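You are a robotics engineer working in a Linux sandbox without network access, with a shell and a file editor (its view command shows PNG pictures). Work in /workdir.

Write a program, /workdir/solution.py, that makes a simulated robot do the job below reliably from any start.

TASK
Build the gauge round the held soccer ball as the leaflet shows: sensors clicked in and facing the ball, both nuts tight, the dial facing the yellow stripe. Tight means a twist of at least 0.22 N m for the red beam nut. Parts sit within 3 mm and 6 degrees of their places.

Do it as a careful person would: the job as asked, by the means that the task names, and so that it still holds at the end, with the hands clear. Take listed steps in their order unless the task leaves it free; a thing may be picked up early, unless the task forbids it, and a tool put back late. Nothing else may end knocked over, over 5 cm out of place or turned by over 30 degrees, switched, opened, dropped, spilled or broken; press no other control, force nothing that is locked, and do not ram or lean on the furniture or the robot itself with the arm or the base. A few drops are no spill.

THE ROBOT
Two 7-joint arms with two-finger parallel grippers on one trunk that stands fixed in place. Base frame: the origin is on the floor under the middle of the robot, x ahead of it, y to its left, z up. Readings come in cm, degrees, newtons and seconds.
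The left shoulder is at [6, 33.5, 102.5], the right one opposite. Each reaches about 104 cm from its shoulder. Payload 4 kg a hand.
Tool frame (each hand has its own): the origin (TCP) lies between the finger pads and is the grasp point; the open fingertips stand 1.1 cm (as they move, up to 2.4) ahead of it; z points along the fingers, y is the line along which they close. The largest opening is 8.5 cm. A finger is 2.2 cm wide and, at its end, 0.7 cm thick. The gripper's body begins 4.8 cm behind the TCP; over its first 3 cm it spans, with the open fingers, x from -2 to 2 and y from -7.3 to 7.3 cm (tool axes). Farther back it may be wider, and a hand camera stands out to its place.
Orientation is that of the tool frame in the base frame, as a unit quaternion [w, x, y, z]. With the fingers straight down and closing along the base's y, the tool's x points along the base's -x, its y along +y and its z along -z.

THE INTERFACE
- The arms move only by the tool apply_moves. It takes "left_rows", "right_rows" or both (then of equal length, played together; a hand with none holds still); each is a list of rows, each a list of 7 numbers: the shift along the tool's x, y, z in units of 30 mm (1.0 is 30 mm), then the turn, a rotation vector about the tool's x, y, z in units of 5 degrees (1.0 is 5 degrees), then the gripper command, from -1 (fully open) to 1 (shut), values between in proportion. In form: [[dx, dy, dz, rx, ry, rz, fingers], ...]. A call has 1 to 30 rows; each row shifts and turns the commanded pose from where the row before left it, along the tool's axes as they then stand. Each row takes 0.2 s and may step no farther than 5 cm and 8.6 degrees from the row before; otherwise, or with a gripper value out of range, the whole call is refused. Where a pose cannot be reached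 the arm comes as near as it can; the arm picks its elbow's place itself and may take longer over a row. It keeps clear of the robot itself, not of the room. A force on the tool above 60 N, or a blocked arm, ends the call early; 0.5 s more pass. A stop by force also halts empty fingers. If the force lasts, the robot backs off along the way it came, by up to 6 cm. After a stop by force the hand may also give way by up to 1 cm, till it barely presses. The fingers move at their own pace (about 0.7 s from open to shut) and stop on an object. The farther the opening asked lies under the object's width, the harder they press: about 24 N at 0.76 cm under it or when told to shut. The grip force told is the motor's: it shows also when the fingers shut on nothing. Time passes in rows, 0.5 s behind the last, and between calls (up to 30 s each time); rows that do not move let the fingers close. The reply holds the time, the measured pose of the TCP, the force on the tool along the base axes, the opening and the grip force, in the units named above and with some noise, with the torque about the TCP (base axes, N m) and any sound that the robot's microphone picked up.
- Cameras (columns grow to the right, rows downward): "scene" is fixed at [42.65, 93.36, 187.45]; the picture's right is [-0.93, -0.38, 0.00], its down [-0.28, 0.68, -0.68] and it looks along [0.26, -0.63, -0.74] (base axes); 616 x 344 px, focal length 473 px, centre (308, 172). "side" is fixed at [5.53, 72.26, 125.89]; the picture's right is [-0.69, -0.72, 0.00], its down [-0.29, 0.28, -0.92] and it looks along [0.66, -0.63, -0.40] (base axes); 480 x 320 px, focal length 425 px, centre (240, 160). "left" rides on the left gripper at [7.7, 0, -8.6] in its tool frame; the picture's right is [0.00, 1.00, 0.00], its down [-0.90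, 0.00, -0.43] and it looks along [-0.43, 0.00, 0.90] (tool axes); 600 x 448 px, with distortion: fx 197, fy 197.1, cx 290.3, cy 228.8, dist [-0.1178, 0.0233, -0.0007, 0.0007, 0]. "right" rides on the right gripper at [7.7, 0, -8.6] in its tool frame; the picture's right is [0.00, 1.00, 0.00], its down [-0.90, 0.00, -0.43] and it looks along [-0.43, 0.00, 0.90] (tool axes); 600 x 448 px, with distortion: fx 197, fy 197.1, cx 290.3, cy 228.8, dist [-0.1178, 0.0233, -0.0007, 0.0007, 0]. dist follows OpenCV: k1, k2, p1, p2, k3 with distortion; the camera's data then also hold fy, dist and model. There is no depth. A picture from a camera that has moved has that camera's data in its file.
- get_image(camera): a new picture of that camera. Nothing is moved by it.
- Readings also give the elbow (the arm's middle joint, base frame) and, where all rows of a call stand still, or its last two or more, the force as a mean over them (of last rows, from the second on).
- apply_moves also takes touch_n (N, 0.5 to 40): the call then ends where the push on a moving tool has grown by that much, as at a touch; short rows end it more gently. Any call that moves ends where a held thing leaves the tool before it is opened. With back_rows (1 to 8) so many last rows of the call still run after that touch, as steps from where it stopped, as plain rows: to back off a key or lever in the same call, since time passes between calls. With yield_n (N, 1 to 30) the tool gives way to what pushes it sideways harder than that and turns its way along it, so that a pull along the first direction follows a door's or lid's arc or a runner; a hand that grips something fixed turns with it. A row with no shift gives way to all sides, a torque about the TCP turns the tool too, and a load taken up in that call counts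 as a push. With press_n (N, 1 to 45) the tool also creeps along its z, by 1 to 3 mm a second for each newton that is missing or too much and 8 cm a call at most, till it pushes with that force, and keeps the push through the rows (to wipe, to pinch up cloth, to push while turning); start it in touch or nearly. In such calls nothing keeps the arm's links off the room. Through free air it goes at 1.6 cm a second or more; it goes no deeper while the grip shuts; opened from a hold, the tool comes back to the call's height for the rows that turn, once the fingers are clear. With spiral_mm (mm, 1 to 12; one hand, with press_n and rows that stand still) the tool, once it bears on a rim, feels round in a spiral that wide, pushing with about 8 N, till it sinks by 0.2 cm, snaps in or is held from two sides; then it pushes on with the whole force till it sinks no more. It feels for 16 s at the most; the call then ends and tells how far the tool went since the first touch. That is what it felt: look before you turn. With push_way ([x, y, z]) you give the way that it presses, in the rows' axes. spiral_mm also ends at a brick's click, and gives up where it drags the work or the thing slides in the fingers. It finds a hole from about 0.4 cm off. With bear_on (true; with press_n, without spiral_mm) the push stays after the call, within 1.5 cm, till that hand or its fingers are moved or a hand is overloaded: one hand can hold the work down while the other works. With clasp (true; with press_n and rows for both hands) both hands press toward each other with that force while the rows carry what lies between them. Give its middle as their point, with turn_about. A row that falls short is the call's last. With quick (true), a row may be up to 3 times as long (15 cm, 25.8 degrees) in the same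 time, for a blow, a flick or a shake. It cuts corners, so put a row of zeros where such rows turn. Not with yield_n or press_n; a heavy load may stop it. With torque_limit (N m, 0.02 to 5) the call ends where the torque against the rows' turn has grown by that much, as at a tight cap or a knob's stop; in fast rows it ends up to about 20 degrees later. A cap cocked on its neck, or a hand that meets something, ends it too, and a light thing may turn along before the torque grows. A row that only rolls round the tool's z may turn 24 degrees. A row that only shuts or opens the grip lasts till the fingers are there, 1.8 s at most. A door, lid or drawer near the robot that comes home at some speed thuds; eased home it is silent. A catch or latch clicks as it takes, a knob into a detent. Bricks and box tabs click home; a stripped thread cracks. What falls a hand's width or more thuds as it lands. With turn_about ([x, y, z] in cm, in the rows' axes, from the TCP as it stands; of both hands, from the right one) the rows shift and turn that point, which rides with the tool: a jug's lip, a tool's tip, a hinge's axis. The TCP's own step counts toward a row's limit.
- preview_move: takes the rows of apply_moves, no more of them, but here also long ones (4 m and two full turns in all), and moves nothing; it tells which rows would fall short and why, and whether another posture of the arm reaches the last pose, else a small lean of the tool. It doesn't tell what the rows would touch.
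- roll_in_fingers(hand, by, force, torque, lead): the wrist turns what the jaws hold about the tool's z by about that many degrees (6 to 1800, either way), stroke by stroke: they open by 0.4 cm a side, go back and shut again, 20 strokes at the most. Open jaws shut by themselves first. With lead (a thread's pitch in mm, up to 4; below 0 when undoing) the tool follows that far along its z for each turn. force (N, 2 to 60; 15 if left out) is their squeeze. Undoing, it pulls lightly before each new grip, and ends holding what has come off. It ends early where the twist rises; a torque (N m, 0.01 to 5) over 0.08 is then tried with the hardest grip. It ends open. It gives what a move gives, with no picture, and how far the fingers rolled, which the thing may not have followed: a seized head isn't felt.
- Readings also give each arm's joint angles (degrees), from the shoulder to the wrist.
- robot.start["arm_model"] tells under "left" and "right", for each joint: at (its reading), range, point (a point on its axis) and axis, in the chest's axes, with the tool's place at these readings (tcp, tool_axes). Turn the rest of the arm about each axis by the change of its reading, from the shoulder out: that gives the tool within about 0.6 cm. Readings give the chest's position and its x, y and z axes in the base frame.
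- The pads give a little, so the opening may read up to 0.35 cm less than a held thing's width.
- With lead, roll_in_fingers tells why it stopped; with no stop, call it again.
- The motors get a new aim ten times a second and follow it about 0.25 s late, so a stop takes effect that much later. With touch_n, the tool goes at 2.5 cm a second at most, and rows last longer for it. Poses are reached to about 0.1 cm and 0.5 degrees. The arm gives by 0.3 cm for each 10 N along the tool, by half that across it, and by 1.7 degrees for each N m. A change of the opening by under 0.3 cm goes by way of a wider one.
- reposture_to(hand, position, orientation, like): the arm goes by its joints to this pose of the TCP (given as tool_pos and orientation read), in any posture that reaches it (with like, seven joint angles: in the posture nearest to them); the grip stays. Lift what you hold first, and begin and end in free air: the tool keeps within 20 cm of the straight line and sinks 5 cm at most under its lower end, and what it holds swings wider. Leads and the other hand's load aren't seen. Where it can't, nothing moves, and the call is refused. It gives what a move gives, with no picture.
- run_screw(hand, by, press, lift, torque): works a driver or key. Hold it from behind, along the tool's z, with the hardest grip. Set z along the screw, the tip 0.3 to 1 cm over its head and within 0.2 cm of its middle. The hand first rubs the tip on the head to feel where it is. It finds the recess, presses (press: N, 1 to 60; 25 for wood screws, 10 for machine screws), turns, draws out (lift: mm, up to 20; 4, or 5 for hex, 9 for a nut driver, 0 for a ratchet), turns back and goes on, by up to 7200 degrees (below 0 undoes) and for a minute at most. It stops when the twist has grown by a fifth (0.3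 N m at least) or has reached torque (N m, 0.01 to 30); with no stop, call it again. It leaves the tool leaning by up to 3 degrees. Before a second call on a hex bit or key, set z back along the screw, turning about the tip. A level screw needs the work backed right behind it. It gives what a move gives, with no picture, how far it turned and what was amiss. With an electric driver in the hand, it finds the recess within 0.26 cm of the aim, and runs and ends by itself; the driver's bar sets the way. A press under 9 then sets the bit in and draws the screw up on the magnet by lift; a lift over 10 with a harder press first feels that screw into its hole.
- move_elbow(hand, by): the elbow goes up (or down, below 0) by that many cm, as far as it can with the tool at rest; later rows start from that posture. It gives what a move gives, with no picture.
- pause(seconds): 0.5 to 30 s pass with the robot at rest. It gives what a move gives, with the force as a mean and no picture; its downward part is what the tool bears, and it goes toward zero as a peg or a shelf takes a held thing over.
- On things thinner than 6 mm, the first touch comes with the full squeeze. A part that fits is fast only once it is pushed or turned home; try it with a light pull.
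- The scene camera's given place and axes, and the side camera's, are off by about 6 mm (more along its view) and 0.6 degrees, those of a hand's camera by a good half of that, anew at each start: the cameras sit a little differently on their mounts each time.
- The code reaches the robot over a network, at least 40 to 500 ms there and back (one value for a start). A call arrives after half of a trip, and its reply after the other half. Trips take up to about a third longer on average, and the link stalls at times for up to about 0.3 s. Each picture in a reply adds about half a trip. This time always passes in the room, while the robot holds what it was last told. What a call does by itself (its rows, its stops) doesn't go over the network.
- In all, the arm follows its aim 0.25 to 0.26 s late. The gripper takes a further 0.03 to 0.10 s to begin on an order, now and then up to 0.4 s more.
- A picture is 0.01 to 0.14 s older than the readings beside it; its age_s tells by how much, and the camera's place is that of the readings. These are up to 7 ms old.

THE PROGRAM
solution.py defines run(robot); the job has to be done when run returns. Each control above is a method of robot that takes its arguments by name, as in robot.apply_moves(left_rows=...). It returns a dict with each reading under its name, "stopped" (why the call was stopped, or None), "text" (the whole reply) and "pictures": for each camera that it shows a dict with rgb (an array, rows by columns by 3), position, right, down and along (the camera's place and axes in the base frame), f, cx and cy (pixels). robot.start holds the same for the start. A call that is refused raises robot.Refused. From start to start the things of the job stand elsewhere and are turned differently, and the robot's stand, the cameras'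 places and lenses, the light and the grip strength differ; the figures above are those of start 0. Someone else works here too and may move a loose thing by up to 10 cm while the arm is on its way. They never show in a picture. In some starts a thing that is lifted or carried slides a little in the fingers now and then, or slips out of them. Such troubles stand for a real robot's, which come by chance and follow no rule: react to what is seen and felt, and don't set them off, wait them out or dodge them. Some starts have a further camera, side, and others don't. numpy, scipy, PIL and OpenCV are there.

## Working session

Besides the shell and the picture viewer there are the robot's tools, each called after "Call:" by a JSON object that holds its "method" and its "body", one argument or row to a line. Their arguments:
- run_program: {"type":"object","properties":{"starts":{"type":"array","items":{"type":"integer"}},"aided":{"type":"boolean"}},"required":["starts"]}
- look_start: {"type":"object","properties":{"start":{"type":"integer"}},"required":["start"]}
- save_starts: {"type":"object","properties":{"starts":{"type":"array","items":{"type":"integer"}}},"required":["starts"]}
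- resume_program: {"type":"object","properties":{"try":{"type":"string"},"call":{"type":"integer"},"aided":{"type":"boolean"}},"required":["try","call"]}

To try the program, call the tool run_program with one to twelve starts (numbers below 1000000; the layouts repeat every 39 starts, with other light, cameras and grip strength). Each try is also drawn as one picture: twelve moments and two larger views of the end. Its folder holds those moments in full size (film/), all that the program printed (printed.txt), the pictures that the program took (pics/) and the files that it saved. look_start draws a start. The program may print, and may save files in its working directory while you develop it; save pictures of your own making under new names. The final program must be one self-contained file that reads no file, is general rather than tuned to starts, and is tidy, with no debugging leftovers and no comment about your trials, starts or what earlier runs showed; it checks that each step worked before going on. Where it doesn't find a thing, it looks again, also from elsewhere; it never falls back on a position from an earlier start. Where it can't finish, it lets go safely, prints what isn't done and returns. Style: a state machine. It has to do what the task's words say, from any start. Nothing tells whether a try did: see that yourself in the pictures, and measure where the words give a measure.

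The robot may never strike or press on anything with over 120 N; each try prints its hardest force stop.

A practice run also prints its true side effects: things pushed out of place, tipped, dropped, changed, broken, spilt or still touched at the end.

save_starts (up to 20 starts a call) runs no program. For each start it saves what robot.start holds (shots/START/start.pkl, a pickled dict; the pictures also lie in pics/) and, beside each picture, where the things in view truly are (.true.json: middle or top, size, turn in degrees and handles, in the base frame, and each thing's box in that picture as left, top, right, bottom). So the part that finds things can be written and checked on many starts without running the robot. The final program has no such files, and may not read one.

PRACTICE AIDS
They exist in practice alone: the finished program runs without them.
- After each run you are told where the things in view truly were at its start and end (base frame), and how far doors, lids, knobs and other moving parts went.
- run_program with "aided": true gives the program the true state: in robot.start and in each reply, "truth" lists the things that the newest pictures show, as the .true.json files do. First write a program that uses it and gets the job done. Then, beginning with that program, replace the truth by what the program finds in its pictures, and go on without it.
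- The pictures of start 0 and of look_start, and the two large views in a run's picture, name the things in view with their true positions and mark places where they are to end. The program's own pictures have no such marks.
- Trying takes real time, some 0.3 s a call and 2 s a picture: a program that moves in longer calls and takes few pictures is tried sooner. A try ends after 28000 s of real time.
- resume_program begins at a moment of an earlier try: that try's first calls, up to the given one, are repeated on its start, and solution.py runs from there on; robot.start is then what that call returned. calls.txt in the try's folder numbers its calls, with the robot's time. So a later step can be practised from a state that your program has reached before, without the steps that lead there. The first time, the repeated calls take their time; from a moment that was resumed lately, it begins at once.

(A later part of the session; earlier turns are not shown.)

```bash
cd /workdir && ls && wc -l src/* && cat src/a_geometry.py src/b_parts.py
```

```text
__pycache__
_all.py
build.py
cal.py
dbg.py
dev.py
devhead.py
devlog.py
e1.py
ed.py
ex1.py
exlib.py
f0.txt
f1.txt
f2.txt
fake.py
lg.py
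mount005.pkl
mount005b.pkl
o.png
pics
runs
shots
sm.py
solution.py
src
start0
sum26.sh
t1.py
t10.py
t11.py
t12.py
t13.py
t14.py
t15.py
t16.py
t17.py
t18.py
t19.py
t2.py
t20.py
t21.py
t22.py
t23.py
t24.py
t25.py
t26.py
t3.py
t4.py
t5.py
t6.py
t7.py
t8.py
t9.py
tools.py
v
x1.py
x2.py
x3.py
   233 src/a_geometry.py
   158 src/b_parts.py
   246 src/c_vision.py
   287 src/d_motion.py
   308 src/e_grips.py
   288 src/f_finding.py
   107 src/f_model.py
   205 src/g_arm.py
   564 src/h_job.py
  2396 total
"""Builds the ball gauge round the held soccer ball, in the order of the leaflet.

Lengths are in cm, forces in N and angles in degrees unless a name says otherwise.
A pose is a 4 x 4 matrix that takes a part's or a tool's own axes to the base frame.
"""
import functools
import heapq
import itertools
import math

import cv2
import numpy as np
from scipy.spatial.transform import Rotation

cv2.setNumThreads(1)
DICE = np.random.default_rng(1)

# --------------------------------------------------------------------------- poses

UP = np.array([0.0, 0.0, 1.0])


def shift(x=0.0, y=0.0, z=0.0):
    pose = np.eye(4)
    pose[:3, 3] = x, y, z
    return pose


def turn(x=0.0, y=0.0, z=0.0):
    """The pose that turns about the rotation vector (x, y, z)."""
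    pose = np.eye(4)
    pose[:3, :3] = cv2.Rodrigues(np.radians([x, y, z], dtype=float))[0]
    return pose


def nudge(six):
    """The pose for three shifts and a rotation vector."""
    pose = turn(*six[3:])
    pose[:3, 3] = six[:3]
    return pose


def inverse(pose):
    back = np.eye(4)
    back[:3, :3] = pose[:3, :3].T
    back[:3, 3] = -pose[:3, :3].T @ pose[:3, 3]
    return back


def carry(pose, points):
    """Points under one pose, or under each of a stack of poses."""
    moved = points @ np.swapaxes(pose[..., :3, :3], -1, -2)
    return moved + (pose[:3, 3] if pose.ndim == 2 else pose[..., None, :3, 3])


def rotation_vector(pose):
    return np.degrees(Rotation.from_matrix(pose[:3, :3]).as_rotvec())


def apart(a, b):
    """The distance and the angle between two poses."""
    step = inverse(a) @ b
    return np.linalg.norm(step[:3, 3]), np.linalg.norm(rotation_vector(step))


def between(a, b, share):
    pose = a @ turn(*rotation_vector(inverse(a) @ b) * share)
    pose[:3, 3] = a[:3, 3] + (b[:3, 3] - a[:3, 3]) * share
    return pose


def raised(pose, height):
    return shift(z=height) @ pose


def moved_to(pose, place):
    return shift(*(place - pose[:3, 3])) @ pose


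def lean(pose):
    """How far a pose's z axis is from upright."""
    return math.degrees(math.acos(np.clip(pose[2, 2], -1, 1)))


def aim(yaw, pitch, camera_up=True):
    """Tool axes: fingers down, swung up by pitch toward the heading yaw, closing level."""
    return turn(z=yaw) @ turn(y=-pitch) @ turn(x=180) @ turn(z=0 if camera_up else 180)


def spins(step):
    return [turn(z=angle) for angle in range(0, 360, step)]


def ramp(value, low, high):
    return np.clip((value - low) / (high - low), 0, 1)


def unit(v):
    return v / np.maximum(np.linalg.norm(v, axis=-1, keepdims=True), 1e-9)


# --------------------------------------------------------------------------- shapes

def rectangle(x0, x1, y0, y1):
    return np.array([[x0, y0], [x1, y0], [x1, y1], [x0, y1]], float)


def square(half, x=0.0, y=0.0):
    return rectangle(x - half, x + half, y - half, y + half)


def circle(radius, x=0.0, y=0.0, sides=28):
    angle = np.arange(sides) * 2 * math.pi / sides
    radius = radius * 1.5 / (0.5 + math.cos(math.pi / sides))
    return np.c_[x + radius * np.cos(angle), y + radius * np.sin(angle)]


class Shape:
    """A body made of prisms: edge samples for the cameras and boxes for keeping clear."""

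    OUTLINE, CREASE, ROUND = 0, 1, 2

    def __init__(self, spacing=0.3):
        self.spacing = spacing
        self.points = self.tangents = self.normals_a = self.normals_b = np.zeros((0, 3))
        self.kinds = np.zeros(0, int)
        self.boxes = []
        self.telltales = np.zeros((0, 4))

    def edge(self, start, end, normal_a, normal_b, kind, frame):
        start, end = np.asarray(start, float), np.asarray(end, float)
        count = max(1, round(np.linalg.norm(end - start) / self.spacing))
        points = start + np.outer((np.arange(count) + 0.5) / count, end - start)
        self.points = np.r_[self.points, carry(frame, points)]
        for name, way in (("tangents", unit(end - start)), ("normals_a", normal_a), ("normals_b", normal_b)):
            setattr(self, name, np.r_[getattr(self, name), np.tile(frame[:3, :3] @ way, (count, 1))])
        self.kinds = np.r_[self.kinds, np.full(count, kind)]

    def prism(self, corners, bottom, top, frame=np.eye(4)):
        following = np.roll(corners, -1, axis=0)
        along = unit(following - corners)
        normals = np.c_[along[:, 1], -along[:, 0], np.zeros(len(corners))]
        upright = self.ROUND if len(corners) > 8 else self.CREASE
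        for i, (a, b) in enumerate(zip(corners, following)):
            self.edge([*a, top], [*b, top], normals[i], UP, self.CREASE, frame)
            self.edge([*a, bottom], [*b, bottom], normals[i], -UP, self.CREASE, frame)
            self.edge([*a, bottom], [*a, top], normals[i], normals[i - 1], upright, frame)
        return self.bulk(corners, bottom, top, frame)

    def bulk(self, corners, bottom, top, frame=np.eye(4)):
        """A box or cylinder that hides and blocks, with no edges to look for."""
        low, high = np.r_[corners.min(0), bottom], np.r_[corners.max(0), top]
        self.boxes.append((frame @ shift(*(low + high) / 2), (high - low) / 2, len(corners) > 8))
        return self

    def tell(self, inside, outside):
        """Points that must show the body's colour and points that must not; they tell its ends."""
        self.telltales = np.r_[np.c_[inside, np.ones(len(inside))], np.c_[outside, -np.ones(len(outside))]]
        return self

    def drop(self, unwanted):
        for name in ("points", "tangents", "normals_a", "normals_b", "kinds"):
            setattr(self, name, getattr(self, name)[~unwanted])
        return self

    def balls(self):
        """The body as balls (x, y, z, radius)."""
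        balls = []
        for frame, half, _ in self.boxes:
            counts = np.ceil(half / 0.8).astype(int)
            cells = itertools.product(*[(np.arange(n) * 2 + 1 - n) / n * h for n, h in zip(counts, half)])
            balls += [[*carry(frame, np.array(cell)), 1.15 * (half / counts).min()] for cell in cells]
        return np.array(balls)

    def outline(self, corners, height, facing=1, frame=np.eye(4)):
        """A hole's rim or a mark on a flat face."""
        for a, b in zip(corners, np.roll(corners, -1, axis=0)):
            self.edge([*a, height], [*b, height], facing * UP, facing * UP, self.OUTLINE, frame)
        return self


class Solids:
    """Boxes and cylinders in one frame."""

    def __init__(self, boxes):
        self.middles = np.array([pose[:3, 3] for pose, _, _ in boxes]).reshape(-1, 3)
        self.axes = np.array([pose[:3, :3] for pose, _, _ in boxes]).reshape(-1, 3, 3)
        self.halves = np.array([half for _, half, _ in boxes]).reshape(-1, 3)
        self.rounds = np.array([is_round for _, _, is_round in boxes], bool)

    def local(self, points):
        return (points[None] - self.middles[:, None]) @ self.axes

    def distances(self, points):
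        """For each solid and point, how far the point lies outside it."""
        out = np.abs(self.local(points))
        rim = np.hypot(out[self.rounds, :, 0], out[self.rounds, :, 1])
        out[self.rounds, :, 0], out[self.rounds, :, 1] = rim, 0
        out -= self.halves[:, None]
        inside = np.minimum(np.maximum(np.maximum(out[..., 0], out[..., 1]), out[..., 2]), 0)
        np.maximum(out, 0, out=out)
        return np.sqrt(np.einsum("ijk,ijk->ij", out, out)) + inside

    def hide(self, points, eye, grow):
        """Which points have one of the solids between them and the eye."""
        start = self.local(points)
        way = self.local(eye[None]) - start + 1e-9
        half = np.maximum(self.halves[:, None] + grow, 1e-3)
        one, other = (-half - start) / way, (half - start) / way
        enter, leave = np.minimum(one, other).max(-1), np.maximum(one, other).min(-1)
        if self.rounds.any():
            p, d, radius = start[self.rounds, :, :2], way[self.rounds, :, :2], half[self.rounds, :, 0]
            a, b = (d * d).sum(-1), (p * d).sum(-1)
            root = np.sqrt(np.maximum(b * b - a * ((p * p).sum(-1) - radius ** 2), 0))
            enter[self.rounds] = np.maximum(enter[self.rounds], (-b - root) / a)
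            leave[self.rounds] = np.minimum(leave[self.rounds], (-b + root) / a)
        return (np.maximum(enter, 0) < np.minimum(leave, 1)).any(0)


def placed(pose, boxes):
    return [(pose @ frame, half, is_round) for frame, half, is_round in boxes]


def bar(start, end, thickness, width):
    """A box between two points of the tool's y-z plane, width wide along the tool's x."""
    (y0, z0), (y1, z1) = start, end
    frame = shift(0, (y0 + y1) / 2, (z0 + z1) / 2) @ turn(x=math.degrees(math.atan2(y0 - y1, z1 - z0)))
    return frame, np.array([width, thickness, math.hypot(y1 - y0, z1 - z0)]) / 2, False


def box(x0, x1, y0, y1, z0, z1, is_round=False):
    low, high = np.array([x0, y0, z0], float), np.array([x1, y1, z1], float)
    return shift(*(low + high) / 2), (high - low) / 2, is_round


# --------------------------------------------------------------------------- the gripper

WIDEST = 8.54
PAD_LENGTH = 3.75


def fingertip(opening):
    """How far the fingertips stand ahead of the TCP."""
    return -3.3 + math.sqrt(5.75 ** 2 - (opening / 2 - 0.57) ** 2)


def finger_joints(opening):
    """In the tool's y-z plane: the pad's hinge, the knuckle and the end of the driving link."""
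    hinge = np.array([opening / 2 + 0.75, fingertip(opening) - 4.45])
    swing = math.radians(40) - math.asin((opening / 2 - 0.57) / 5.75)
    crank = np.array([3.06 + 3.4 * math.cos(swing - 0.2), -8.35 + 3.4 * math.sin(swing - 0.2)])
    return hinge, hinge + [1.8, -0.65], crank


def gripper_boxes(opening):
    """What of its own gripper a hand camera can have in its way, in tool axes."""
    half, tip = opening / 2, fingertip(opening)
    hinge, knuckle, crank = finger_joints(opening)
    finger = [box(-1.1, 1.1, half, half + 0.7, tip - PAD_LENGTH, tip),
              box(-0.7, 0.7, half + 0.7, half + 1.4, tip - PAD_LENGTH, tip - 0.7),
              box(-1.45, 1.45, half + 0.1, half + 3.1, tip - 5.4, tip - 3.8),
              bar((1.32, -7.75), hinge, 1.4, 3.9), bar(crank, knuckle, 1.4, 3.5)]
    return finger + placed(turn(z=180), finger) + [box(-1.9, 1.9, -3.2, 3.2, -10, -5.1)]


@functools.lru_cache(64)
def gripper_balls(opening):
    """The gripper, its camera and the wrist as balls (x, y, z, radius) in tool axes."""
    half, tip = opening / 2, fingertip(opening)
    hinge, knuckle, crank = finger_joints(opening)
    balls = [(x, half + 0.35, tip - s, 0.35) for x in (-0.8, 0, 0.8) for s in (0.3, 1.2, 2.2, 3.3)]
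    balls += [(x, half + 0.9, tip - s, 0.45) for x in (-0.25, 0.25) for s in (1.1, 2.0, 3.0)]
    balls += [(x, *at, 0.62) for x in (-0.85, 0, 0.85) for at in (hinge, (hinge + knuckle) / 2, knuckle)]
    for share in (0.25, 0.5, 0.75, 1.0):
        balls += [(x, *(knuckle + (crank - knuckle) * share), 0.7) for x in (-1.2, 0, 1.2)]
    for share in (0.25, 0.5, 0.75):
        balls += [(x, *(hinge + (np.array([1.32, -7.75]) - hinge) * share), 0.65) for x in (-1.35, 1.35)]
    balls += [(x, -y, z, r) for x, y, z, r in balls]
    balls += [(0, y, z, 2.0) for y, z in ((-1.2, -7.0), (1.2, -7.0), (-2.4, -8.8), (2.4, -8.8))]
    balls += [(x, y, -11.6, 1.8) for x, y in circle(2.3, sides=8)]
    balls += [(0, 0, -z, 4.4) for z in (14.5, 17, 19.5, 22)] + [(0, 0, -z, 5.4) for z in (25, 28)]
    balls += [(-4.7, y, z, 1.8) for y in (-0.8, 0.8) for z in (-9.3, -11.4)]
    balls += [(8.2, 0, -10.1, 2.4), (6.2, 0, -11.2, 1.2), (4.6, 0, -12.0, 1.2)]
    balls += [(x, y, -15.5, 2.1) for x in (5.0, 7.2) for y in (-4.3, -2.1, 0, 2.1, 4.3)]
    return np.array(balls)


def pad_edges():
    """The edges of the wide-open pads that a hand camera sees, in tool axes."""
    shape, side, rubber, back = Shape(0.25), 0.965, 0.29, 0.825
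    for sign in (1, -1):
        for ends in ([(-0.65, 0, 0), (0.65, 0, 0)], [(-side, 0, -0.4), (-side, 0, -3)], [(side, 0.1, 0), (side, 0.75, 0)],
                     [(side, back, -0.2), (side, back, -3.2)], [(side, rubber, -0.3), (side, rubber, -3.2)]):
            shape.edge(*(np.array(ends) + [0, 4.215, 0.86]) * [1, sign, 1], UP, UP, Shape.OUTLINE, np.eye(4))
    return shape


# --------------------------------------------------------------------------- the gauge's parts
# Each part's own z points up when it is built in; its origin is where it bears on its seat.

POST_REACH = 17.5       # from the ball's middle to either post
PLATE_THICKNESS = 1.2
SOCKET_HEIGHT = 5.0
POST_LENGTH = 27.8
STUD_LENGTH = 2.8
SPACER_HEIGHT = 6.0
CARRIER_HEIGHT = 2.6
SENSOR_REACH = 4.3      # from a post's axis to its sensor's peg
SENSOR_HEIGHT = 3.2
PEG_LENGTH = 1.0
BEAM_THICKNESS = 1.6
NUT_HEIGHT = 1.8
FLANGE_HEIGHT = 1.0
BUSH_SHANK = 1.4
DIAL_STEM = 3.6         # from the dial's shoulder down to the plunger's tip
DIAL_MIDDLE = 4.3       # from the shoulder up to the middle of the face
BALL_RADIUS = 11.0
BALL_HEIGHT = 14.9      # its middle over the plate
BLOCK_HEIGHT = 4.2      # the wooden block that the sensors and the dial come in
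DIAL_HOLE = 6.1         # from the block's middle


def base_shape():
    """Origin on the plate's top under the ball, y along it, the stripe on the side of -x."""
    shape = Shape(0.5).prism(rectangle(-6, 6, -22, 22), -PLATE_THICKNESS, 0)
    shape.outline(rectangle(-5.8, -5.2, -20, 20), 0)
    shape.drop((shape.points[:, 0] < -5.7) & (shape.points[:, 2] == 0))
    shape.spacing = 0.25
    for y in (-POST_REACH, POST_REACH):
        shape.prism(square(2.27, 0, y), 0, SOCKET_HEIGHT)
    return shape.bulk(circle(4.5), 0, 3).bulk(circle(10), 3, 8)


def block_shape():
    return Shape().bulk(rectangle(-9.5, 9.5, -3, 3), -BLOCK_HEIGHT, 0)


def post_shape():
    shape = Shape(0.4).prism(square(1.45), 0, POST_LENGTH)
    shape.tell([(0, 0, z) for z in (0.6, 1.4, POST_LENGTH - 0.8, POST_LENGTH + 1.5, POST_LENGTH + 2.2)],
               [(0, 0, -1.6), (0, 0, -2.2)] + [(x, y, POST_LENGTH + 2) for x, y in square(1.1)])
    shape.spacing = 0.2
    return shape.prism(circle(0.4, sides=12), POST_LENGTH, POST_LENGTH + STUD_LENGTH)


def spacer_shape():
    shape = Shape().prism(square(1.97), 0, SPACER_HEIGHT)
    return shape.outline(square(1.56), SPACER_HEIGHT).outline(square(1.56), 0, -1)


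def carrier_shape():
    shape = Shape().prism(square(2.18), 0, CARRIER_HEIGHT).prism(rectangle(2.1, 5.78, -1.4, 1.4), 0, CARRIER_HEIGHT)
    shape.outline(square(1.56), CARRIER_HEIGHT).outline(square(1.56), 0, -1)
    return shape.outline(rectangle(SENSOR_REACH - 0.65, SENSOR_REACH + 0.65, -0.45, 0.45), CARRIER_HEIGHT)


def sensor_shape():
    """The window and the arrow's point are on the side of +x."""
    shape = Shape(0.15).prism(rectangle(-1.13, 1.15, -0.83, 0.83), 0, SENSOR_HEIGHT)
    shape.outline(np.array([[-0.42, -0.63], [1.15, 0], [-0.42, 0.63]]), SENSOR_HEIGHT + 0.05)
    return shape.bulk(rectangle(-0.6, 0.6, -0.4, 0.4), -PEG_LENGTH, 0)


def beam_shape():
    shape = Shape(0.4).prism(rectangle(-19.48, 19.48, -1.47, 1.47), 0, BEAM_THICKNESS)
    for x, radius in ((-POST_REACH, 0.58), (0, 0.88), (POST_REACH, 0.58)):
        shape.outline(circle(radius, x, sides=16), BEAM_THICKNESS)
    return shape.tell([(x, y, 0.8) for x in (-18.8, 18.8) for y in (-0.9, 0.9)],
                      [(x, y, 0.8) for x in (-20.8, 20.8) for y in (-0.9, 0.9)])


def nut_shape():
    shape = Shape().prism(circle(1.67), 0, NUT_HEIGHT)
    return shape.outline(circle(0.43, sides=12), NUT_HEIGHT).outline(circle(0.43, sides=12), 0, -1)


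def bush_shape():
    shape = Shape().prism(circle(1.27), 0, FLANGE_HEIGHT).prism(circle(0.75), -BUSH_SHANK, 0)
    return shape.outline(circle(0.47, sides=12), FLANGE_HEIGHT)


def dial_shape():
    """The face is on the side of -x."""
    case = shift(z=DIAL_MIDDLE) @ turn(y=-90)
    shape = Shape().prism(circle(2.75, sides=48), -0.98, 0.98, case)
    shape.drop(np.isclose(shape.points[:, 0], -0.98)).outline(circle(2.53, sides=48), 1.03, frame=case)
    shape.bulk(circle(0.6), 0, 1.5).bulk(circle(0.4), -DIAL_STEM, 0)
    return shape.prism(circle(0.32, sides=12), DIAL_MIDDLE + 2.8, DIAL_MIDDLE + 3.8)


PADS, BASE, BLOCK = pad_edges(), base_shape(), block_shape()
```

```bash
cd /workdir && cat src/d_motion.py src/e_grips.py
```

```text
# --------------------------------------------------------------------------- keeping clear

BENCH_TOP = 74.0
BENCH_FRONT, BENCH_BACK, BENCH_RIGHT, BENCH_LEFT = 51.0, 96.0, -70.0, 50.0
BENCH = box(BENCH_FRONT, 130, BENCH_RIGHT, 150, 0, BENCH_TOP)
WALL = box(-50, 130, BENCH_RIGHT - 30, BENCH_RIGHT, 0, 250)
NEXT_TABLE = box(BENCH_FRONT, 130, BENCH_LEFT + 3, 150, BENCH_TOP, BENCH_TOP + 6)      # with the things on it
LEAFLET = shift(105.5, 25, 86) @ turn(y=30), np.array([1.5, 22, 16]), False
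TRUNK = box(-20, 16, -45, 45, 0, 92)
FURNITURE = [BENCH, WALL, NEXT_TABLE, LEAFLET, TRUNK]
ROOMY = 3.0     # gaps are told up to this size


class Room:
    """Everything that a moving arm has to keep clear of: boxes, cylinders and balls."""

    def __init__(self, boxes, balls):
        self.solids = [Solids([solid]) for solid in boxes]
        self.bounds = np.array([(pose[:3, 3], np.abs(pose[:3, :3]) @ half) for pose, half, _ in boxes])
        self.balls = np.reshape(balls, (-1, 4))

    def gaps(self, middles, radii):
        """For each set of balls, given as (sets, balls, 3), the smallest gap to anything."""
        points = middles.reshape(-1, 3)
        sizes = np.broadcast_to(radii, middles.shape[:2]).ravel()
        gaps = np.full(len(points), ROOMY)
        if not len(points):
            return gaps
        columns, span = np.ascontiguousarray(points.T), sizes + ROOMY
        low, high = (columns - span).min(1), (columns + span).max(1)

        def near(middle, half):
            if (middle + half < low).any() or (middle - half > high).any():
                return ()
            close = np.flatnonzero(np.abs(columns[1] - middle[1]) < half[1] + span)
            for axis in (2, 0):
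                close = close[np.abs(columns[axis, close] - middle[axis]) < half[axis] + span[close]]
            return close

        for solid, (middle, half) in zip(self.solids, self.bounds):
            close = near(middle, half)
            if len(close):
                gaps[close] = np.minimum(gaps[close], solid.distances(points[close])[0] - sizes[close])
        for ball in self.balls:
            close = near(ball[:3], np.full(3, ball[3]))
            if len(close):
                distances = np.linalg.norm(points[close] - ball[:3], axis=1)
                gaps[close] = np.minimum(gaps[close], distances - ball[3] - sizes[close])
        return gaps.reshape(middles.shape[:2]).min(1)

    def tool_gaps(self, tools, balls):
        return self.gaps(carry(tools, balls[:, :3]), balls[:, 3])


# --------------------------------------------------------------------------- an arm's joints

LINK_RADIUS = 7.0
LEAST_PLAY = np.array([3, 3, 3, 10, 3, 3, 3])      # what a path leaves each joint before its stop
SWIVELS = np.radians([0, -15, 15, -30, 30, -45, 45, -62, 62, -80, 80])


def cross_matrix(axis):
    return np.cross(np.eye(3), axis)


def zyz_angles(rotations, sign):
    return np.stack([np.arctan2(sign * rotations[..., 1, 2], sign * rotations[..., 0, 2]),
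                     sign * np.arccos(np.clip(rotations[..., 2, 2], -1, 1)),
                     np.arctan2(sign * rotations[..., 2, 1], -sign * rotations[..., 2, 0])], -1)


class Chain:
    """One arm's kinematics. Postures are rows of seven joint angles."""

    def __init__(self, start, hand):
        model = start["arm_model"][hand]
        chest, tool = shift(*start["chest position"]), shift(*model["tcp"])
        chest[:3, :3], tool[:3, :3] = np.transpose(start["chest axes"]), np.transpose(model["tool_axes"])
        self.given, self.limits = np.array(model["at"]), np.array(model["range"])
        self.points = carry(chest, np.array(model["point"]))
        self.axes = unit(np.array(model["axis"]) @ chest[:3, :3].T)
        self.crosses = [cross_matrix(axis) for axis in self.axes]
        self.tool = chest @ tool
        tool, points, axes = (value[0] for value in self.forward(np.zeros((1, 7))))
        self.shoulder = np.r_[points[0, :2], points[1, 2]]
        self.upper, self.fore, self.hand = np.diff([points[1, 2], points[3, 2], points[5, 2], tool[2, 3]])
        self.signs, self.upright_tool = np.sign(axes[:, 1] + axes[:, 2]), np.round(tool[:3, :3])

    def forward(self, postures):
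        """The tool's pose, and a point on each joint's axis and its direction."""
        angles = np.radians(postures - self.given)[..., None, None]
        pose = np.tile(np.eye(4), (len(postures), 1, 1))
        step, points, axes = pose.copy(), [], []
        for i, (point, axis, cross) in enumerate(zip(self.points, self.axes, self.crosses)):
            points.append(pose[:, :3, :3] @ point + pose[:, :3, 3])
            axes.append(pose[:, :3, :3] @ axis)
            step[:, :3, :3] = np.eye(3) + np.sin(angles[:, i]) * cross + (1 - np.cos(angles[:, i])) * (cross @ cross)
            step[:, :3, 3] = point - step[:, :3, :3] @ point
            pose = pose @ step
        return pose @ self.tool, np.stack(points, 1), np.stack(axes, 1)

    def links(self, points):
        """Middles of balls along the upper arm and the forearm."""
        shoulder, elbow, wrist = points[:, 1:2], points[:, 3:4], points[:, 5:6]
        return np.concatenate([shoulder + (elbow - shoulder) * np.linspace(0.5, 1, 4)[:, None],
                               elbow + (wrist - elbow) * np.linspace(0.2, 1, 5)[:, None]], 1)

    def play(self, postures):
        """How far each joint is from its nearer stop."""
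        return np.minimum(postures - self.limits[:, 0], self.limits[:, 1] - postures)

    def strain(self, postures, least_play=LEAST_PLAY):
        """How awkward postures are: near a joint's stop, or with the elbow or the wrist straight."""
        play = self.play(postures)
        strain = (ramp(play, 25, 0) ** 2).sum(-1) + ramp(postures[..., 3], 40, 10) ** 2
        strain += 0.3 * ramp(np.abs(postures[..., 5]), 25, 0)
        return np.where((play > least_play).all(-1), strain, np.inf)

    def rough_postures(self, tools):
        """For each tool pose, postures with the elbow swung to several sides, and their strain."""
        line = tools[:, :3, 3] - self.hand * tools[:, :3, 2] - self.shoulder
        length = np.linalg.norm(line, axis=1)[:, None, None]
        way = unit(line)[:, None]
        bend = np.arccos(np.clip((length ** 2 - self.upper ** 2 - self.fore ** 2) / (2 * self.upper * self.fore), -1, 1))
        lift = np.arctan2(self.fore * np.sin(bend), self.upper + self.fore * np.cos(bend))
        up = unit(UP - way[..., 2:] * way)
        out = np.cos(SWIVELS)[:, None] * up + np.sin(SWIVELS)[:, None] * np.cross(up, way)
        hinge = np.cross(out, way)

        def link_axes(angle):
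            along = np.cos(angle) * way + np.sin(angle) * out
            return np.stack([np.cross(hinge, along), hinge, along], -1)

        upper = link_axes(lift)
        wrist = np.swapaxes(link_axes(lift - bend), -1, -2) @ (tools[:, None, :3, :3] @ self.upright_tool.T)
        arm = np.concatenate([zyz_angles(upper, 1), np.broadcast_to(bend, hinge[..., :1].shape)], -1)
        postures = np.concatenate([np.concatenate([arm, zyz_angles(wrist, sign)], -1) for sign in (1, -1)], 1)
        postures = np.degrees(postures * self.signs)
        elbows = self.shoulder + self.upper * upper[..., 2]
        swung = 0.5 * SWIVELS ** 2 + 2 * ramp(elbows[..., 1], BENCH_RIGHT + 20, BENCH_RIGHT + 8)
        return postures, self.strain(postures) + np.tile(swung, 2)

    def follow(self, postures, tool, rounds=3):
        """The postures after the least change that brings the tool to a pose, and whether it does."""
        for count in range(rounds + 1):
            now, points, axes = self.forward(postures)
            twist = np.cross(now[:, :3, :3], tool[..., :3, :3], axis=-2).sum(-1) / 2
            miss = np.c_[tool[..., :3, 3] - now[:, :3, 3], 30 * twist]
            if count == rounds:
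                return postures, np.abs(miss).max(1) < 0.15
            slopes = np.concatenate([np.cross(axes, now[:, None, :3, 3] - points), 30 * axes], 2)
            pull = np.linalg.solve(np.swapaxes(slopes, 1, 2) @ slopes + 0.5 * np.eye(6), miss[..., None])
            postures = postures + np.clip(np.degrees(slopes @ pull)[..., 0], -20, 20)

    def trace(self, postures, tools, room=None):
        """Follows a row of tool poses: the postures at each, and the worst strain on the way."""
        trail, worst = [], np.zeros(len(postures))
        least_play = np.minimum(self.play(postures) - 1, LEAST_PLAY)
        for tool in tools:
            postures, reached = self.follow(postures, tool, 3 if trail else 5)
            worst = np.maximum(worst, np.where(reached, self.strain(postures, least_play), np.inf))
            trail.append(postures)
            if not np.isfinite(worst).any():
                return np.array(trail), worst
        if room is not None:
            links = self.links(self.forward(np.concatenate(trail))[1])
            gaps = room.gaps(links, LINK_RADIUS).reshape(len(trail), -1).min(0)
            to_wall = links[:, 3, 1].reshape(len(trail), -1).min(0) - BENCH_RIGHT      # the elbow may swing farther
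            worst += np.where((gaps > 0) & (to_wall > 10), 0.5 * ramp(gaps, ROOMY, 0) + 2 * ramp(to_wall, 20, 10), np.inf)
        return np.array(trail), worst


def along(tools, spacing=3.0):
    """The poses of a path with corners at the given poses, filled in at even steps."""
    filled = [tools[0]]
    for a, b in zip(tools, tools[1:]):
        distance, angle = apart(a, b)
        count = max(1, math.ceil(max(distance, angle / 4) / spacing))
        filled += [between(a, b, (i + 1) / count) for i in range(count)]
    return np.array(filled)


def drop_risk(places):
    """How bad it would be to lose a load at these places: high up, off the bench or out of reach."""
    x, height = places[..., 0], np.maximum(places[..., 2] - BENCH_TOP - 5, 0)
    spread = 4 + 0.35 * height
    return height / 6 + 8 * ramp(x - spread, BENCH_FRONT, BENCH_FRONT - 8) + 8 * ramp(x + spread, BENCH_BACK, BENCH_BACK + 8)


def fewer(balls, slack=0.9):
    """The largest balls, without those that stand out little from them."""
    kept = balls[:0]
    for ball in balls[np.argsort(-balls[:, 3])]:
        if (np.linalg.norm(kept[:, :3] - ball[:3], axis=1) + ball[3] > kept[:, 3] + slack + 0.8).all():
            kept = np.r_[kept, [ball]]
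    return kept


class Way:
    """Paths of a tool between two poses, straight from corner to corner.

    A corner is a place and how far the turn has got, counted as 1 cm for each TURN_RATE degrees.
    """

    TURN_RATE = 3.0

    def __init__(self, chain, room, balls, start, goal, loaded=False, long_turn=False):
        self.chain, self.room, self.balls, self.loaded = chain, room, balls, loaded
        self.poses = np.array([start, goal])
        spin = rotation_vector(inverse(start) @ goal)
        self.axis, angle = unit(spin), np.linalg.norm(spin) - 360 * long_turn
        self.ends = np.array([[*start[:3, 3], 0], [*goal[:3, 3], angle / self.TURN_RATE]])

    def sample(self, corners, count):
        """For each set of corners: points at even steps, their tool poses and the path's length."""
        ends = np.broadcast_to(self.ends, (len(corners), 2, 4))
        corners = np.concatenate([ends[:, :1], corners, ends[:, 1:]], 1)
        legs = np.diff(corners, axis=1)
        lengths = np.linalg.norm(legs, axis=2) + 1e-6
        marks = lengths.sum(1)[:, None] * np.linspace(0, 1, count)
        done = np.clip((marks[:, :, None] - (lengths.cumsum(1) - lengths)[:, None]) / lengths[:, None], 0, 1)
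        points = corners[:, :1] + done @ legs
        turns = Rotation.from_rotvec(np.outer(points[..., 3], self.axis * self.TURN_RATE), degrees=True)
        tools = np.tile(np.eye(4), (len(turns), 1, 1))
        tools[:, :3, :3], tools[:, :3, 3] = self.poses[0, :3, :3] @ turns.as_matrix(), points.reshape(-1, 4)[:, :3]
        return points, tools, lengths.sum(1)

    def shortfall(self, points, tools, balls, wanted):
        """The gaps on the way, and how far they fall under what is wanted; less is, near the ends."""
        gaps = self.room.tool_gaps(tools, balls).reshape(points.shape[:2])
        away = np.linalg.norm(points[:, :, None] - self.ends, axis=3)
        least = (np.minimum(gaps[0, [0, -1]], wanted) - 0.15 + away * wanted / 14).min(2)
        return gaps, np.maximum(np.minimum(least, wanted) - gaps, 0)

    def costs(self, corners, balls):
        points, tools, lengths = self.sample(corners, 30)
        short = self.shortfall(points, tools, balls, ROOMY)[1]
        reach = np.linalg.norm(tools[:, :3, 3] - self.chain.hand * tools[:, :3, 2] - self.chain.shoulder, axis=1)
        longest = max(self.chain.upper + self.chain.fore - 4, reach[0], reach[29])
        short += (np.maximum(reach - longest, 0) + np.maximum(38 - reach, 0)).reshape(short.shape) / 2
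        risk = drop_risk(points) if self.loaded else 0
        return lengths * (1 + risk + 12 * short).mean(1) + 40 * short.max(1) ** 2 * (1 + 2 * self.loaded)

    def best_corners(self, rounds=12, count=90):
        """Corners improved by trial, from coarse to fine; the best come first."""
        balls = fewer(self.balls)
        corners = np.linspace(*self.ends, 5)[None, 1:4]
        if not self.loaded and self.costs(corners, balls)[0] < 1.05 * np.linalg.norm(self.ends[1] - self.ends[0]) + 1:
            return corners
        shares = np.sort(DICE.random((3 * count, 3, 4)) ** DICE.choice([0.3, 1, 3], (3 * count, 1, 4)), 1)
        chances = self.ends[0] + shares * (self.ends[1] - self.ends[0])
        chances += (DICE.normal([-7, 0, 5, 0], [9, 5, 9, 0], (3 * count, 1, 4)) * DICE.random((3 * count, 3, 1)) ** 0.3)
        corners = np.concatenate([corners, chances])
        for size in np.geomspace(9, 1.5, rounds):
            best = corners[np.argsort(self.costs(corners, balls))[:10]]
            steps = DICE.normal(0, size, (count, 3, 4)) * (DICE.random((count, 3, 4)) < 0.3)
            corners = np.concatenate([best, best[DICE.integers(10, size=count)] + steps])
        return best

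    def rows(self):
        """The tool's poses row by row, slower where things are near; None if no way is clear."""
        for corners in self.best_corners()[:4, None]:
            length = self.sample(corners, 2)[2][0]
            points, tools, _ = self.sample(corners, 3 + int(length / 0.5))
            gaps, short = self.shortfall(points, tools, self.balls, 1.0)
            if not short.any():
                steps = np.abs(np.diff(points[0], axis=0))
                steps = np.maximum(np.linalg.norm(steps[:, :3], axis=1), steps[:, 3] * self.TURN_RATE / 1.6)
                clock = np.cumsum(steps / np.clip(0.8 + gaps[0, 1:], 1, 2.6 if self.loaded else 3.8))
                return tools[1:][np.diff(np.floor(clock), append=np.inf) > 0]
        return None


def ways(chain, room, balls, start, goal, postures, onward=(), loaded=False):
    """Clear paths that an arm can follow from some of its postures, and then through onward.

    Gives each path's rows and the strain for each posture. The turn may go either way round.
< truncated lines 280-319 >
...      side, ahead = ((face - middle) @ axes[::2, :3:2][:2]).T
        tips = ahead.min() + depths
        touched = (np.abs(side - offsets[:, None]) < 1.0) & (ahead < tips[:, None] - 0.15)
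        share = touched / np.maximum(touched.sum(1, keepdims=True), 1)
        centre = share @ face
        spread = np.sqrt(np.maximum(share @ (face ** 2).sum(1) - (centre ** 2).sum(1), 1e-3))
        costs = 0.8 / spread + np.abs(centre - middle) / size @ [1.2, 0.2] + 0.1 * np.abs(offsets)
        costs[costs > 3.2] = np.inf
        drop = -tips * axes[2, 2] - offsets * axes[2, 0]
        for i in bargains(costs, depths) | bargains(costs, drop):
            tool = frame @ shift(middle[0], 0, middle[1]) @ axes @ shift(offsets[i], 0, tips[i] - fingertip(width))
            grips += [(tool @ flip, width, costs[i]) for flip in spins(180)]
    return grips


class Kind:
    """What there is to know about one sort of part.

    alike are the poses that map it onto itself, and rests those in which it can lie on a bench at
    height 0. On its way down into its seat it is first held at the height hover, can bear on a
    rim at the height rim, and is in once it is under the height home. narrow are grips for a
    cramped seat.
    """

    def __init__(self, name, shape, colour, faces, alike, rests, hover, rim, home=0.35, narrow=()):
        self.name, self.shape, self.colour, self.narrow = name, shape, colour, narrow
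        self.hover, self.rim, self.home = hover, rim, home
        self.coarse = np.random.default_rng(0).permutation(len(shape.points))[:160]
        self.spots = shape.points[self.coarse[:6]]
        self.extent = np.ptp(shape.points, axis=0)
        self.size = np.linalg.norm(self.extent)
        self.long = self.size > 20
        self.alike = np.array(alike)
        self.balls = shape.balls()
        self.middle = np.average(self.balls[:, :3], 0, self.balls[:, 3] ** 3)
        self.faces = faces
        self.rests = [self.laid(rest) for rest in rests]

    def laid(self, pose):
        """The pose moved so that the part's middle is over the origin and it touches height 0."""
        lowest = min((pose @ frame)[2, 3] - sum(self.extents(pose @ frame, half, is_round))
                     for frame, half, is_round in self.shape.boxes)
        return shift(*-carry(pose, self.middle)[:2], -lowest) @ pose

    @staticmethod
    def extents(pose, half, is_round):
        drop = np.abs(pose[2, :3]) * half
        return (math.hypot(*drop[:2]), drop[2]) if is_round else drop

    def grips(self):
        """Tool poses in the part's axes, their widths and their costs."""
        grips = [*self.narrow] + [grip for face in self.faces for grip in grips_across(*face)]
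        tools, widths, costs = (np.array(column) for column in zip(*grips))
        itself, clear = Room(self.shape.boxes, []), np.zeros(len(grips), bool)
        for width in set(widths):
            clear[widths == width] = itself.tool_gaps(tools[widths == width], gripper_balls(width + 1)) > 0.25
        return tools[clear], widths[clear], costs[clear]


AS_BUILT, ON_SIDE, ON_BACK, ON_FRONT, ON_HEAD = np.eye(4), turn(x=90), turn(y=-90), turn(y=90), turn(x=180)
ACROSS_X, ACROSS_Y = turn(z=90), np.eye(4)

# By an upper corner, which keeps the knuckles clear of the ball and the post.
CORNER_GRIPS = [(turn(z=side) @ shift(-0.9, 0, SENSOR_HEIGHT) @ aim(0, pitch, camera_up)
                 @ shift(offset if camera_up else -offset, 0, 1.3 - fingertip(2.4)), 2.4, 1.2 - offset)
                for side in (90, -90) for pitch, offset in ((40, 0), (35, -0.15), (30, -0.3), (25, -0.45))
                for camera_up in (True, False)]

SPACER_RIM = POST_LENGTH - SOCKET_HEIGHT
CARRIER_RIM = SPACER_RIM - SPACER_HEIGHT

POST = Kind("post", post_shape(), "grey", [(ACROSS_Y, 3.0, patch(-1.5, 1.5, z - 2, z + 2)) for z in (12, 14)],
            spins(90), [ON_SIDE], SOCKET_HEIGHT + 3, SOCKET_HEIGHT, 1.0)
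SPACER = Kind("spacer", spacer_shape(), "blue", [(ACROSS_Y, 4.0, patch(-2, 2, 0, 6))],
              spins(90), [AS_BUILT, ON_SIDE], SPACER_RIM + STUD_LENGTH + 1.3, SPACER_RIM)
CARRIER = Kind("carrier", carrier_shape(), "orange",
               [(ACROSS_Y, 4.4, patch(-2.2, 2.2, 0, 2.6)), (shift(z=1.3) @ ON_SIDE, 2.6, patch(1.6, 4.4, -1.4, 1.4), 30)],
               [AS_BUILT], [AS_BUILT, ON_BACK, ON_HEAD, ON_SIDE, ON_SIDE @ ON_HEAD],
               CARRIER_RIM + STUD_LENGTH + 1.3, CARRIER_RIM)
SENSOR = Kind("sensor", sensor_shape(), "black",
              [(ACROSS_X, 2.4, patch(-0.9, 0.9, 0, 3.2)), (ACROSS_Y, 1.8, patch(-1.2, 1.2, 0, 3.2))],
              [AS_BUILT], [ON_SIDE, ON_SIDE @ turn(z=180), ON_HEAD, ON_BACK, ON_FRONT],
              PEG_LENGTH + 0.45, PEG_LENGTH, 0.8, CORNER_GRIPS)
BEAM = Kind("beam", beam_shape(), "grey", [(ACROSS_Y, 3.0, patch(-2, 2, 0, 1.6), 5)],
            spins(180), [AS_BUILT, ON_SIDE], STUD_LENGTH + 1.0, STUD_LENGTH, 0.5)
NUT = Kind("nut", nut_shape(), "red", [(ACROSS_Y, 3.4, patch(-0.5, 0.5, 0, 1.8))],
           spins(15), [AS_BUILT, ON_SIDE], STUD_LENGTH - BEAM_THICKNESS + 1.5, STUD_LENGTH - BEAM_THICKNESS, 0.97)
BUSH = Kind("bush", bush_shape(), "yellow", [(ACROSS_Y, 2.6, patch(-0.5, 0.5, -0.3, 0.7))],
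            spins(15), [AS_BUILT, ON_HEAD, turn(x=70)], BUSH_SHANK + 1.5, BUSH_SHANK, 0.8)
DIAL = Kind("dial", dial_shape(), "black or white",
            [(ACROSS_Y, 5.6, patch(-1, 1, DIAL_MIDDLE - 0.6, DIAL_MIDDLE + 0.6)),
             (ACROSS_X, 2.0, patch(-1.8, 1.8, DIAL_MIDDLE - 1.8, DIAL_MIDDLE + 1.8))],
            [AS_BUILT], [ON_BACK, ON_FRONT], DIAL_STEM + 1.5, DIAL_STEM)


# --------------------------------------------------------------------------- planning a move

STAND_OFF = 8.0         # how far the open hand stands back from a part
LEAST_GAP = 0.1
SLACKS = (0.9, 0.5, 0.2)


def straight_up(height):
    return np.array([[0, 0, height]], float)


class Site:
    """Poses at which a part may be taken or left. lead are the shifts by which it gets free of them.

    stroke is how far the hand must be able to turn it clockwise there. At a cramped site only the
    part's narrow grips will do, and they go with less than the usual clearance.
    """

    def __init__(self, poses, lead, room, stroke=0, cramped=False):
        self.poses, self.lead, self.room = np.reshape(poses, (-1, 4, 4)), lead, room
        self.stroke, self.cramped = stroke, cramped


class Stance:
    """How one arm holds a part at a site, and how its hand comes and goes.

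    The open hand moves between tool and back, the loaded one between tool and top.
    """

    def __init__(self, site, part, grip, opening, way, cost):
        self.site, self.part, self.grip, self.opening, self.cost = site, part, grip, opening, cost
        self.tool = part @ grip
        self.back = shift(*way * STAND_OFF) @ self.tool
        self.lead = [shift(*offset) @ self.tool for offset in site.lead]
        self.top = self.lead[-1]
        self.postures = None

    def path(self, loaded):
        """The tool's poses here, when the hand comes loaded or empty."""
        turned = [self.part @ turn(z=-angle) @ self.grip for angle in range(15, self.site.stroke + 1, 15)]
        return along([*self.lead[::-1], self.tool, *turned, *turned[::-1], self.tool, self.back] if loaded
                     else [self.back, self.tool, *self.lead], 4)

    def settle(self, chain, loaded):
        """Finds the postures in which the arm can arrive, easiest first; tells whether there are any."""
        path = self.path(loaded)
        postures, strains = (value[0] for value in chain.rough_postures(path[:1]))
        fair = np.isfinite(strains)
        if fair.any():
            trail, worst = chain.trace(postures[fair], path, self.site.room)
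            total = worst + strains[fair]
            order = np.argsort(total)[:np.isfinite(total).sum()]
            if len(order):
                self.postures, self.last_postures, self.strain = trail[0, order], trail[-1, order], worst[order[0]]
        return self.postures is not None


def tight(gaps):
    return np.where(gaps > LEAST_GAP, 1.2 * ramp(gaps, 0.8, 0) ** 2 + 0.2 * ramp(gaps, ROOMY, 0), np.inf)


class Options:
    """The cost of each wanted grip of a part, for each of its like poses, at one site with one arm."""

    def __init__(self, kind, site, chain, wanted=True, grips=None):
        self.kind, self.site = kind, site
        self.grips, widths, self.grip_costs = grips or kind.grips
        self.parts = (site.poses[:, None] @ kind.alike).reshape(-1, 4, 4)
        self.costs = np.full((len(self.grips), len(self.parts)), np.inf)
        self.openings, self.ways = np.zeros(self.costs.shape), np.zeros(self.costs.shape + (3,))
        wanted = wanted & (np.arange(len(widths)) < (len(kind.narrow) if site.cramped else np.inf))
        for width in set(widths[wanted]):
            rows, columns = np.nonzero(np.outer(wanted & (widths == width), np.ones(len(self.parts), bool)))
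            self.rate(rows, columns, width, chain)
        self.costs = np.max([np.roll(self.costs, steps, 1) for steps in range(site.stroke // 15 + 1)], 0)

    def rate(self, rows, columns, width, chain):
        room, lead, leeway = self.site.room, self.site.lead, 0.4 * self.site.cramped
        tools, costs = self.parts[columns] @ self.grips[rows], np.zeros(len(rows))

        def keep(more):
            nonlocal rows, columns, tools, costs
            fair = np.isfinite(more)
            rows, columns, tools, costs = rows[fair], columns[fair], tools[fair], (costs + more)[fair]
            return fair

        keep(0.5 * ramp(tools[:, 2, 0], 0, -0.5))      # the camera sees less from under the hand
        keep(self.site.stroke / 25 * np.hypot(*tools[:, :2, 2].T) ** 2)     # a leaning hand swings wide
        wrists = tools[:, :3, 3] - chain.hand * tools[:, :3, 2]
        reach = np.linalg.norm(wrists - chain.shoulder, axis=1)
        keep(np.where((reach < chain.upper + chain.fore) & (wrists[:, 2] > BENCH_TOP), 0, np.inf))
        for offset in (lead[-1], np.zeros(3)):
            keep(chain.rough_postures(shift(*offset) @ tools)[1].min(1, initial=np.inf) / 2)
        shut, gaps = gripper_balls(width), np.full(len(tools), ROOMY)
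        for moved in along([np.eye(4)] + [shift(*offset) for offset in lead], 2.5):
            gaps = np.minimum(gaps, room.tool_gaps(moved @ tools, shut) + leeway)
            gaps = gaps[keep(np.where(gaps > LEAST_GAP, 0, np.inf))]
        best, openings, ways = np.full(len(tools), np.inf), np.zeros(len(tools)), np.zeros((len(tools), 3))
        for slack, upward in itertools.product(SLACKS, (0, 1, 8)):
            penalty = 0.25 / slack + 0.03 * min(upward, 3)
            opening, way = min(width + 2 * slack, WIDEST), unit(upward * UP - tools[:, :3, 2])
            trying = np.flatnonzero(best > tight(gaps) + penalty)
            least = gaps[trying]
            for distance in (0, 1.2, 2.5, 4, 6, STAND_OFF):
                moved = tools[trying]
                moved[:, :3, 3] += distance * way[trying]
                least = np.minimum(least, room.tool_gaps(moved, gripper_balls(opening)) + leeway)
                better = tight(least) + penalty < best[trying]
                trying, least = trying[better], least[better]
            best[trying], openings[trying], ways[trying] = tight(least) + penalty, opening, way[trying]
        self.costs[rows, columns], self.openings[rows, columns], self.ways[rows, columns] = costs + best, openings, ways

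    @property
    def least(self):
        return self.costs.min(1)

    def cheapest_grips(self, count):
        """The cheapest grips, at most two for each way of pointing the tool."""
        totals, wanted = self.grip_costs + self.least, np.zeros(len(self.grips), bool)
        for row in np.argsort(totals)[:np.isfinite(totals).sum()]:
            same = np.abs(self.grips[wanted, :3, :3] - self.grips[row, :3, :3]).max((1, 2)) < 0.01
            wanted[row] = same.sum() < 2 and wanted.sum() < count
        return wanted

    def by_pose(self):
        """For each of the site's poses, the cost of each grip there."""
        return self.costs.reshape(len(self.grips), len(self.site.poses), -1).min(2).T

    def stances(self, row, most=3):
        for column in np.argsort(self.costs[row])[:most]:
            if np.isfinite(self.costs[row, column]):
                yield Stance(self.site, self.parts[column], self.grips[row], self.openings[row, column],
                             self.ways[row, column], self.costs[row, column])


class Move:
    """One arm takes a part with one grip from one stance to another."""

    def __init__(self, arm, part, width, take, leave, cost):
        self.arm, self.part, self.width, self.take, self.leave, self.cost = arm, part, width, take, leave, cost
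        self.rows = self.postures = self.strain = None

    @property
    def path(self):
        return [*self.take.path(False), *self.rows, *self.leave.path(True)]

    def route(self):
        """Finds the way between the stances and the postures to begin in; tells whether there is one."""
        take, leave = self.take, self.leave
        balls = loaded_balls(self.width, self.part.kind, inverse(take.grip))
        for rows, strains in ways(self.arm.chain, take.site.room, balls, take.top, leave.top,
                                  take.last_postures, leave.path(True), loaded=True):
            strains = strains + 0.02 * np.arange(len(strains))
            if strains.min() < max(take.strain, leave.strain) + 1.0:
                order = np.argsort(strains)[:(strains < strains.min() + 0.5).sum()]
                self.rows, self.postures, self.strain = rows, take.postures[order], strains.min()
                return True
        return False


def loaded_balls(opening, kind, held):
    """The hand and the part in it as balls in tool axes."""
    return np.r_[gripper_balls(round(opening, 1)), np.c_[carry(held, kind.balls[:, :3]), kind.balls[:, 3]]]


def moves_between(arm, part, source, target, tries=14):
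    """The cheapest moves between the Options at two sites."""
    grips, widths, grip_costs = part.kind.grips
    totals, moves = grip_costs + source.least + target.least, []
    for _ in range(tries):
        row = totals.argmin()
        if not np.isfinite(totals[row]) or len({id(move.take) for move in moves}) >= 4:
            break
        totals[np.abs(grips[:, :3, :3] - grips[row, :3, :3]).max((1, 2)) < 0.01] = np.inf
        takes = [stance for stance in source.stances(row) if stance.settle(arm.chain, False)]
        leaves = [stance for stance in target.stances(row) if takes and stance.settle(arm.chain, True)]
        for take, leave in itertools.product(takes, leaves):
            turning = apart(take.top, leave.top)[1]
            cost = grip_costs[row] + take.cost + leave.cost + (take.strain + leave.strain) / 2 + turning / 200
            moves.append(Move(arm, part, widths[row], take, leave, cost))
    return moves
```

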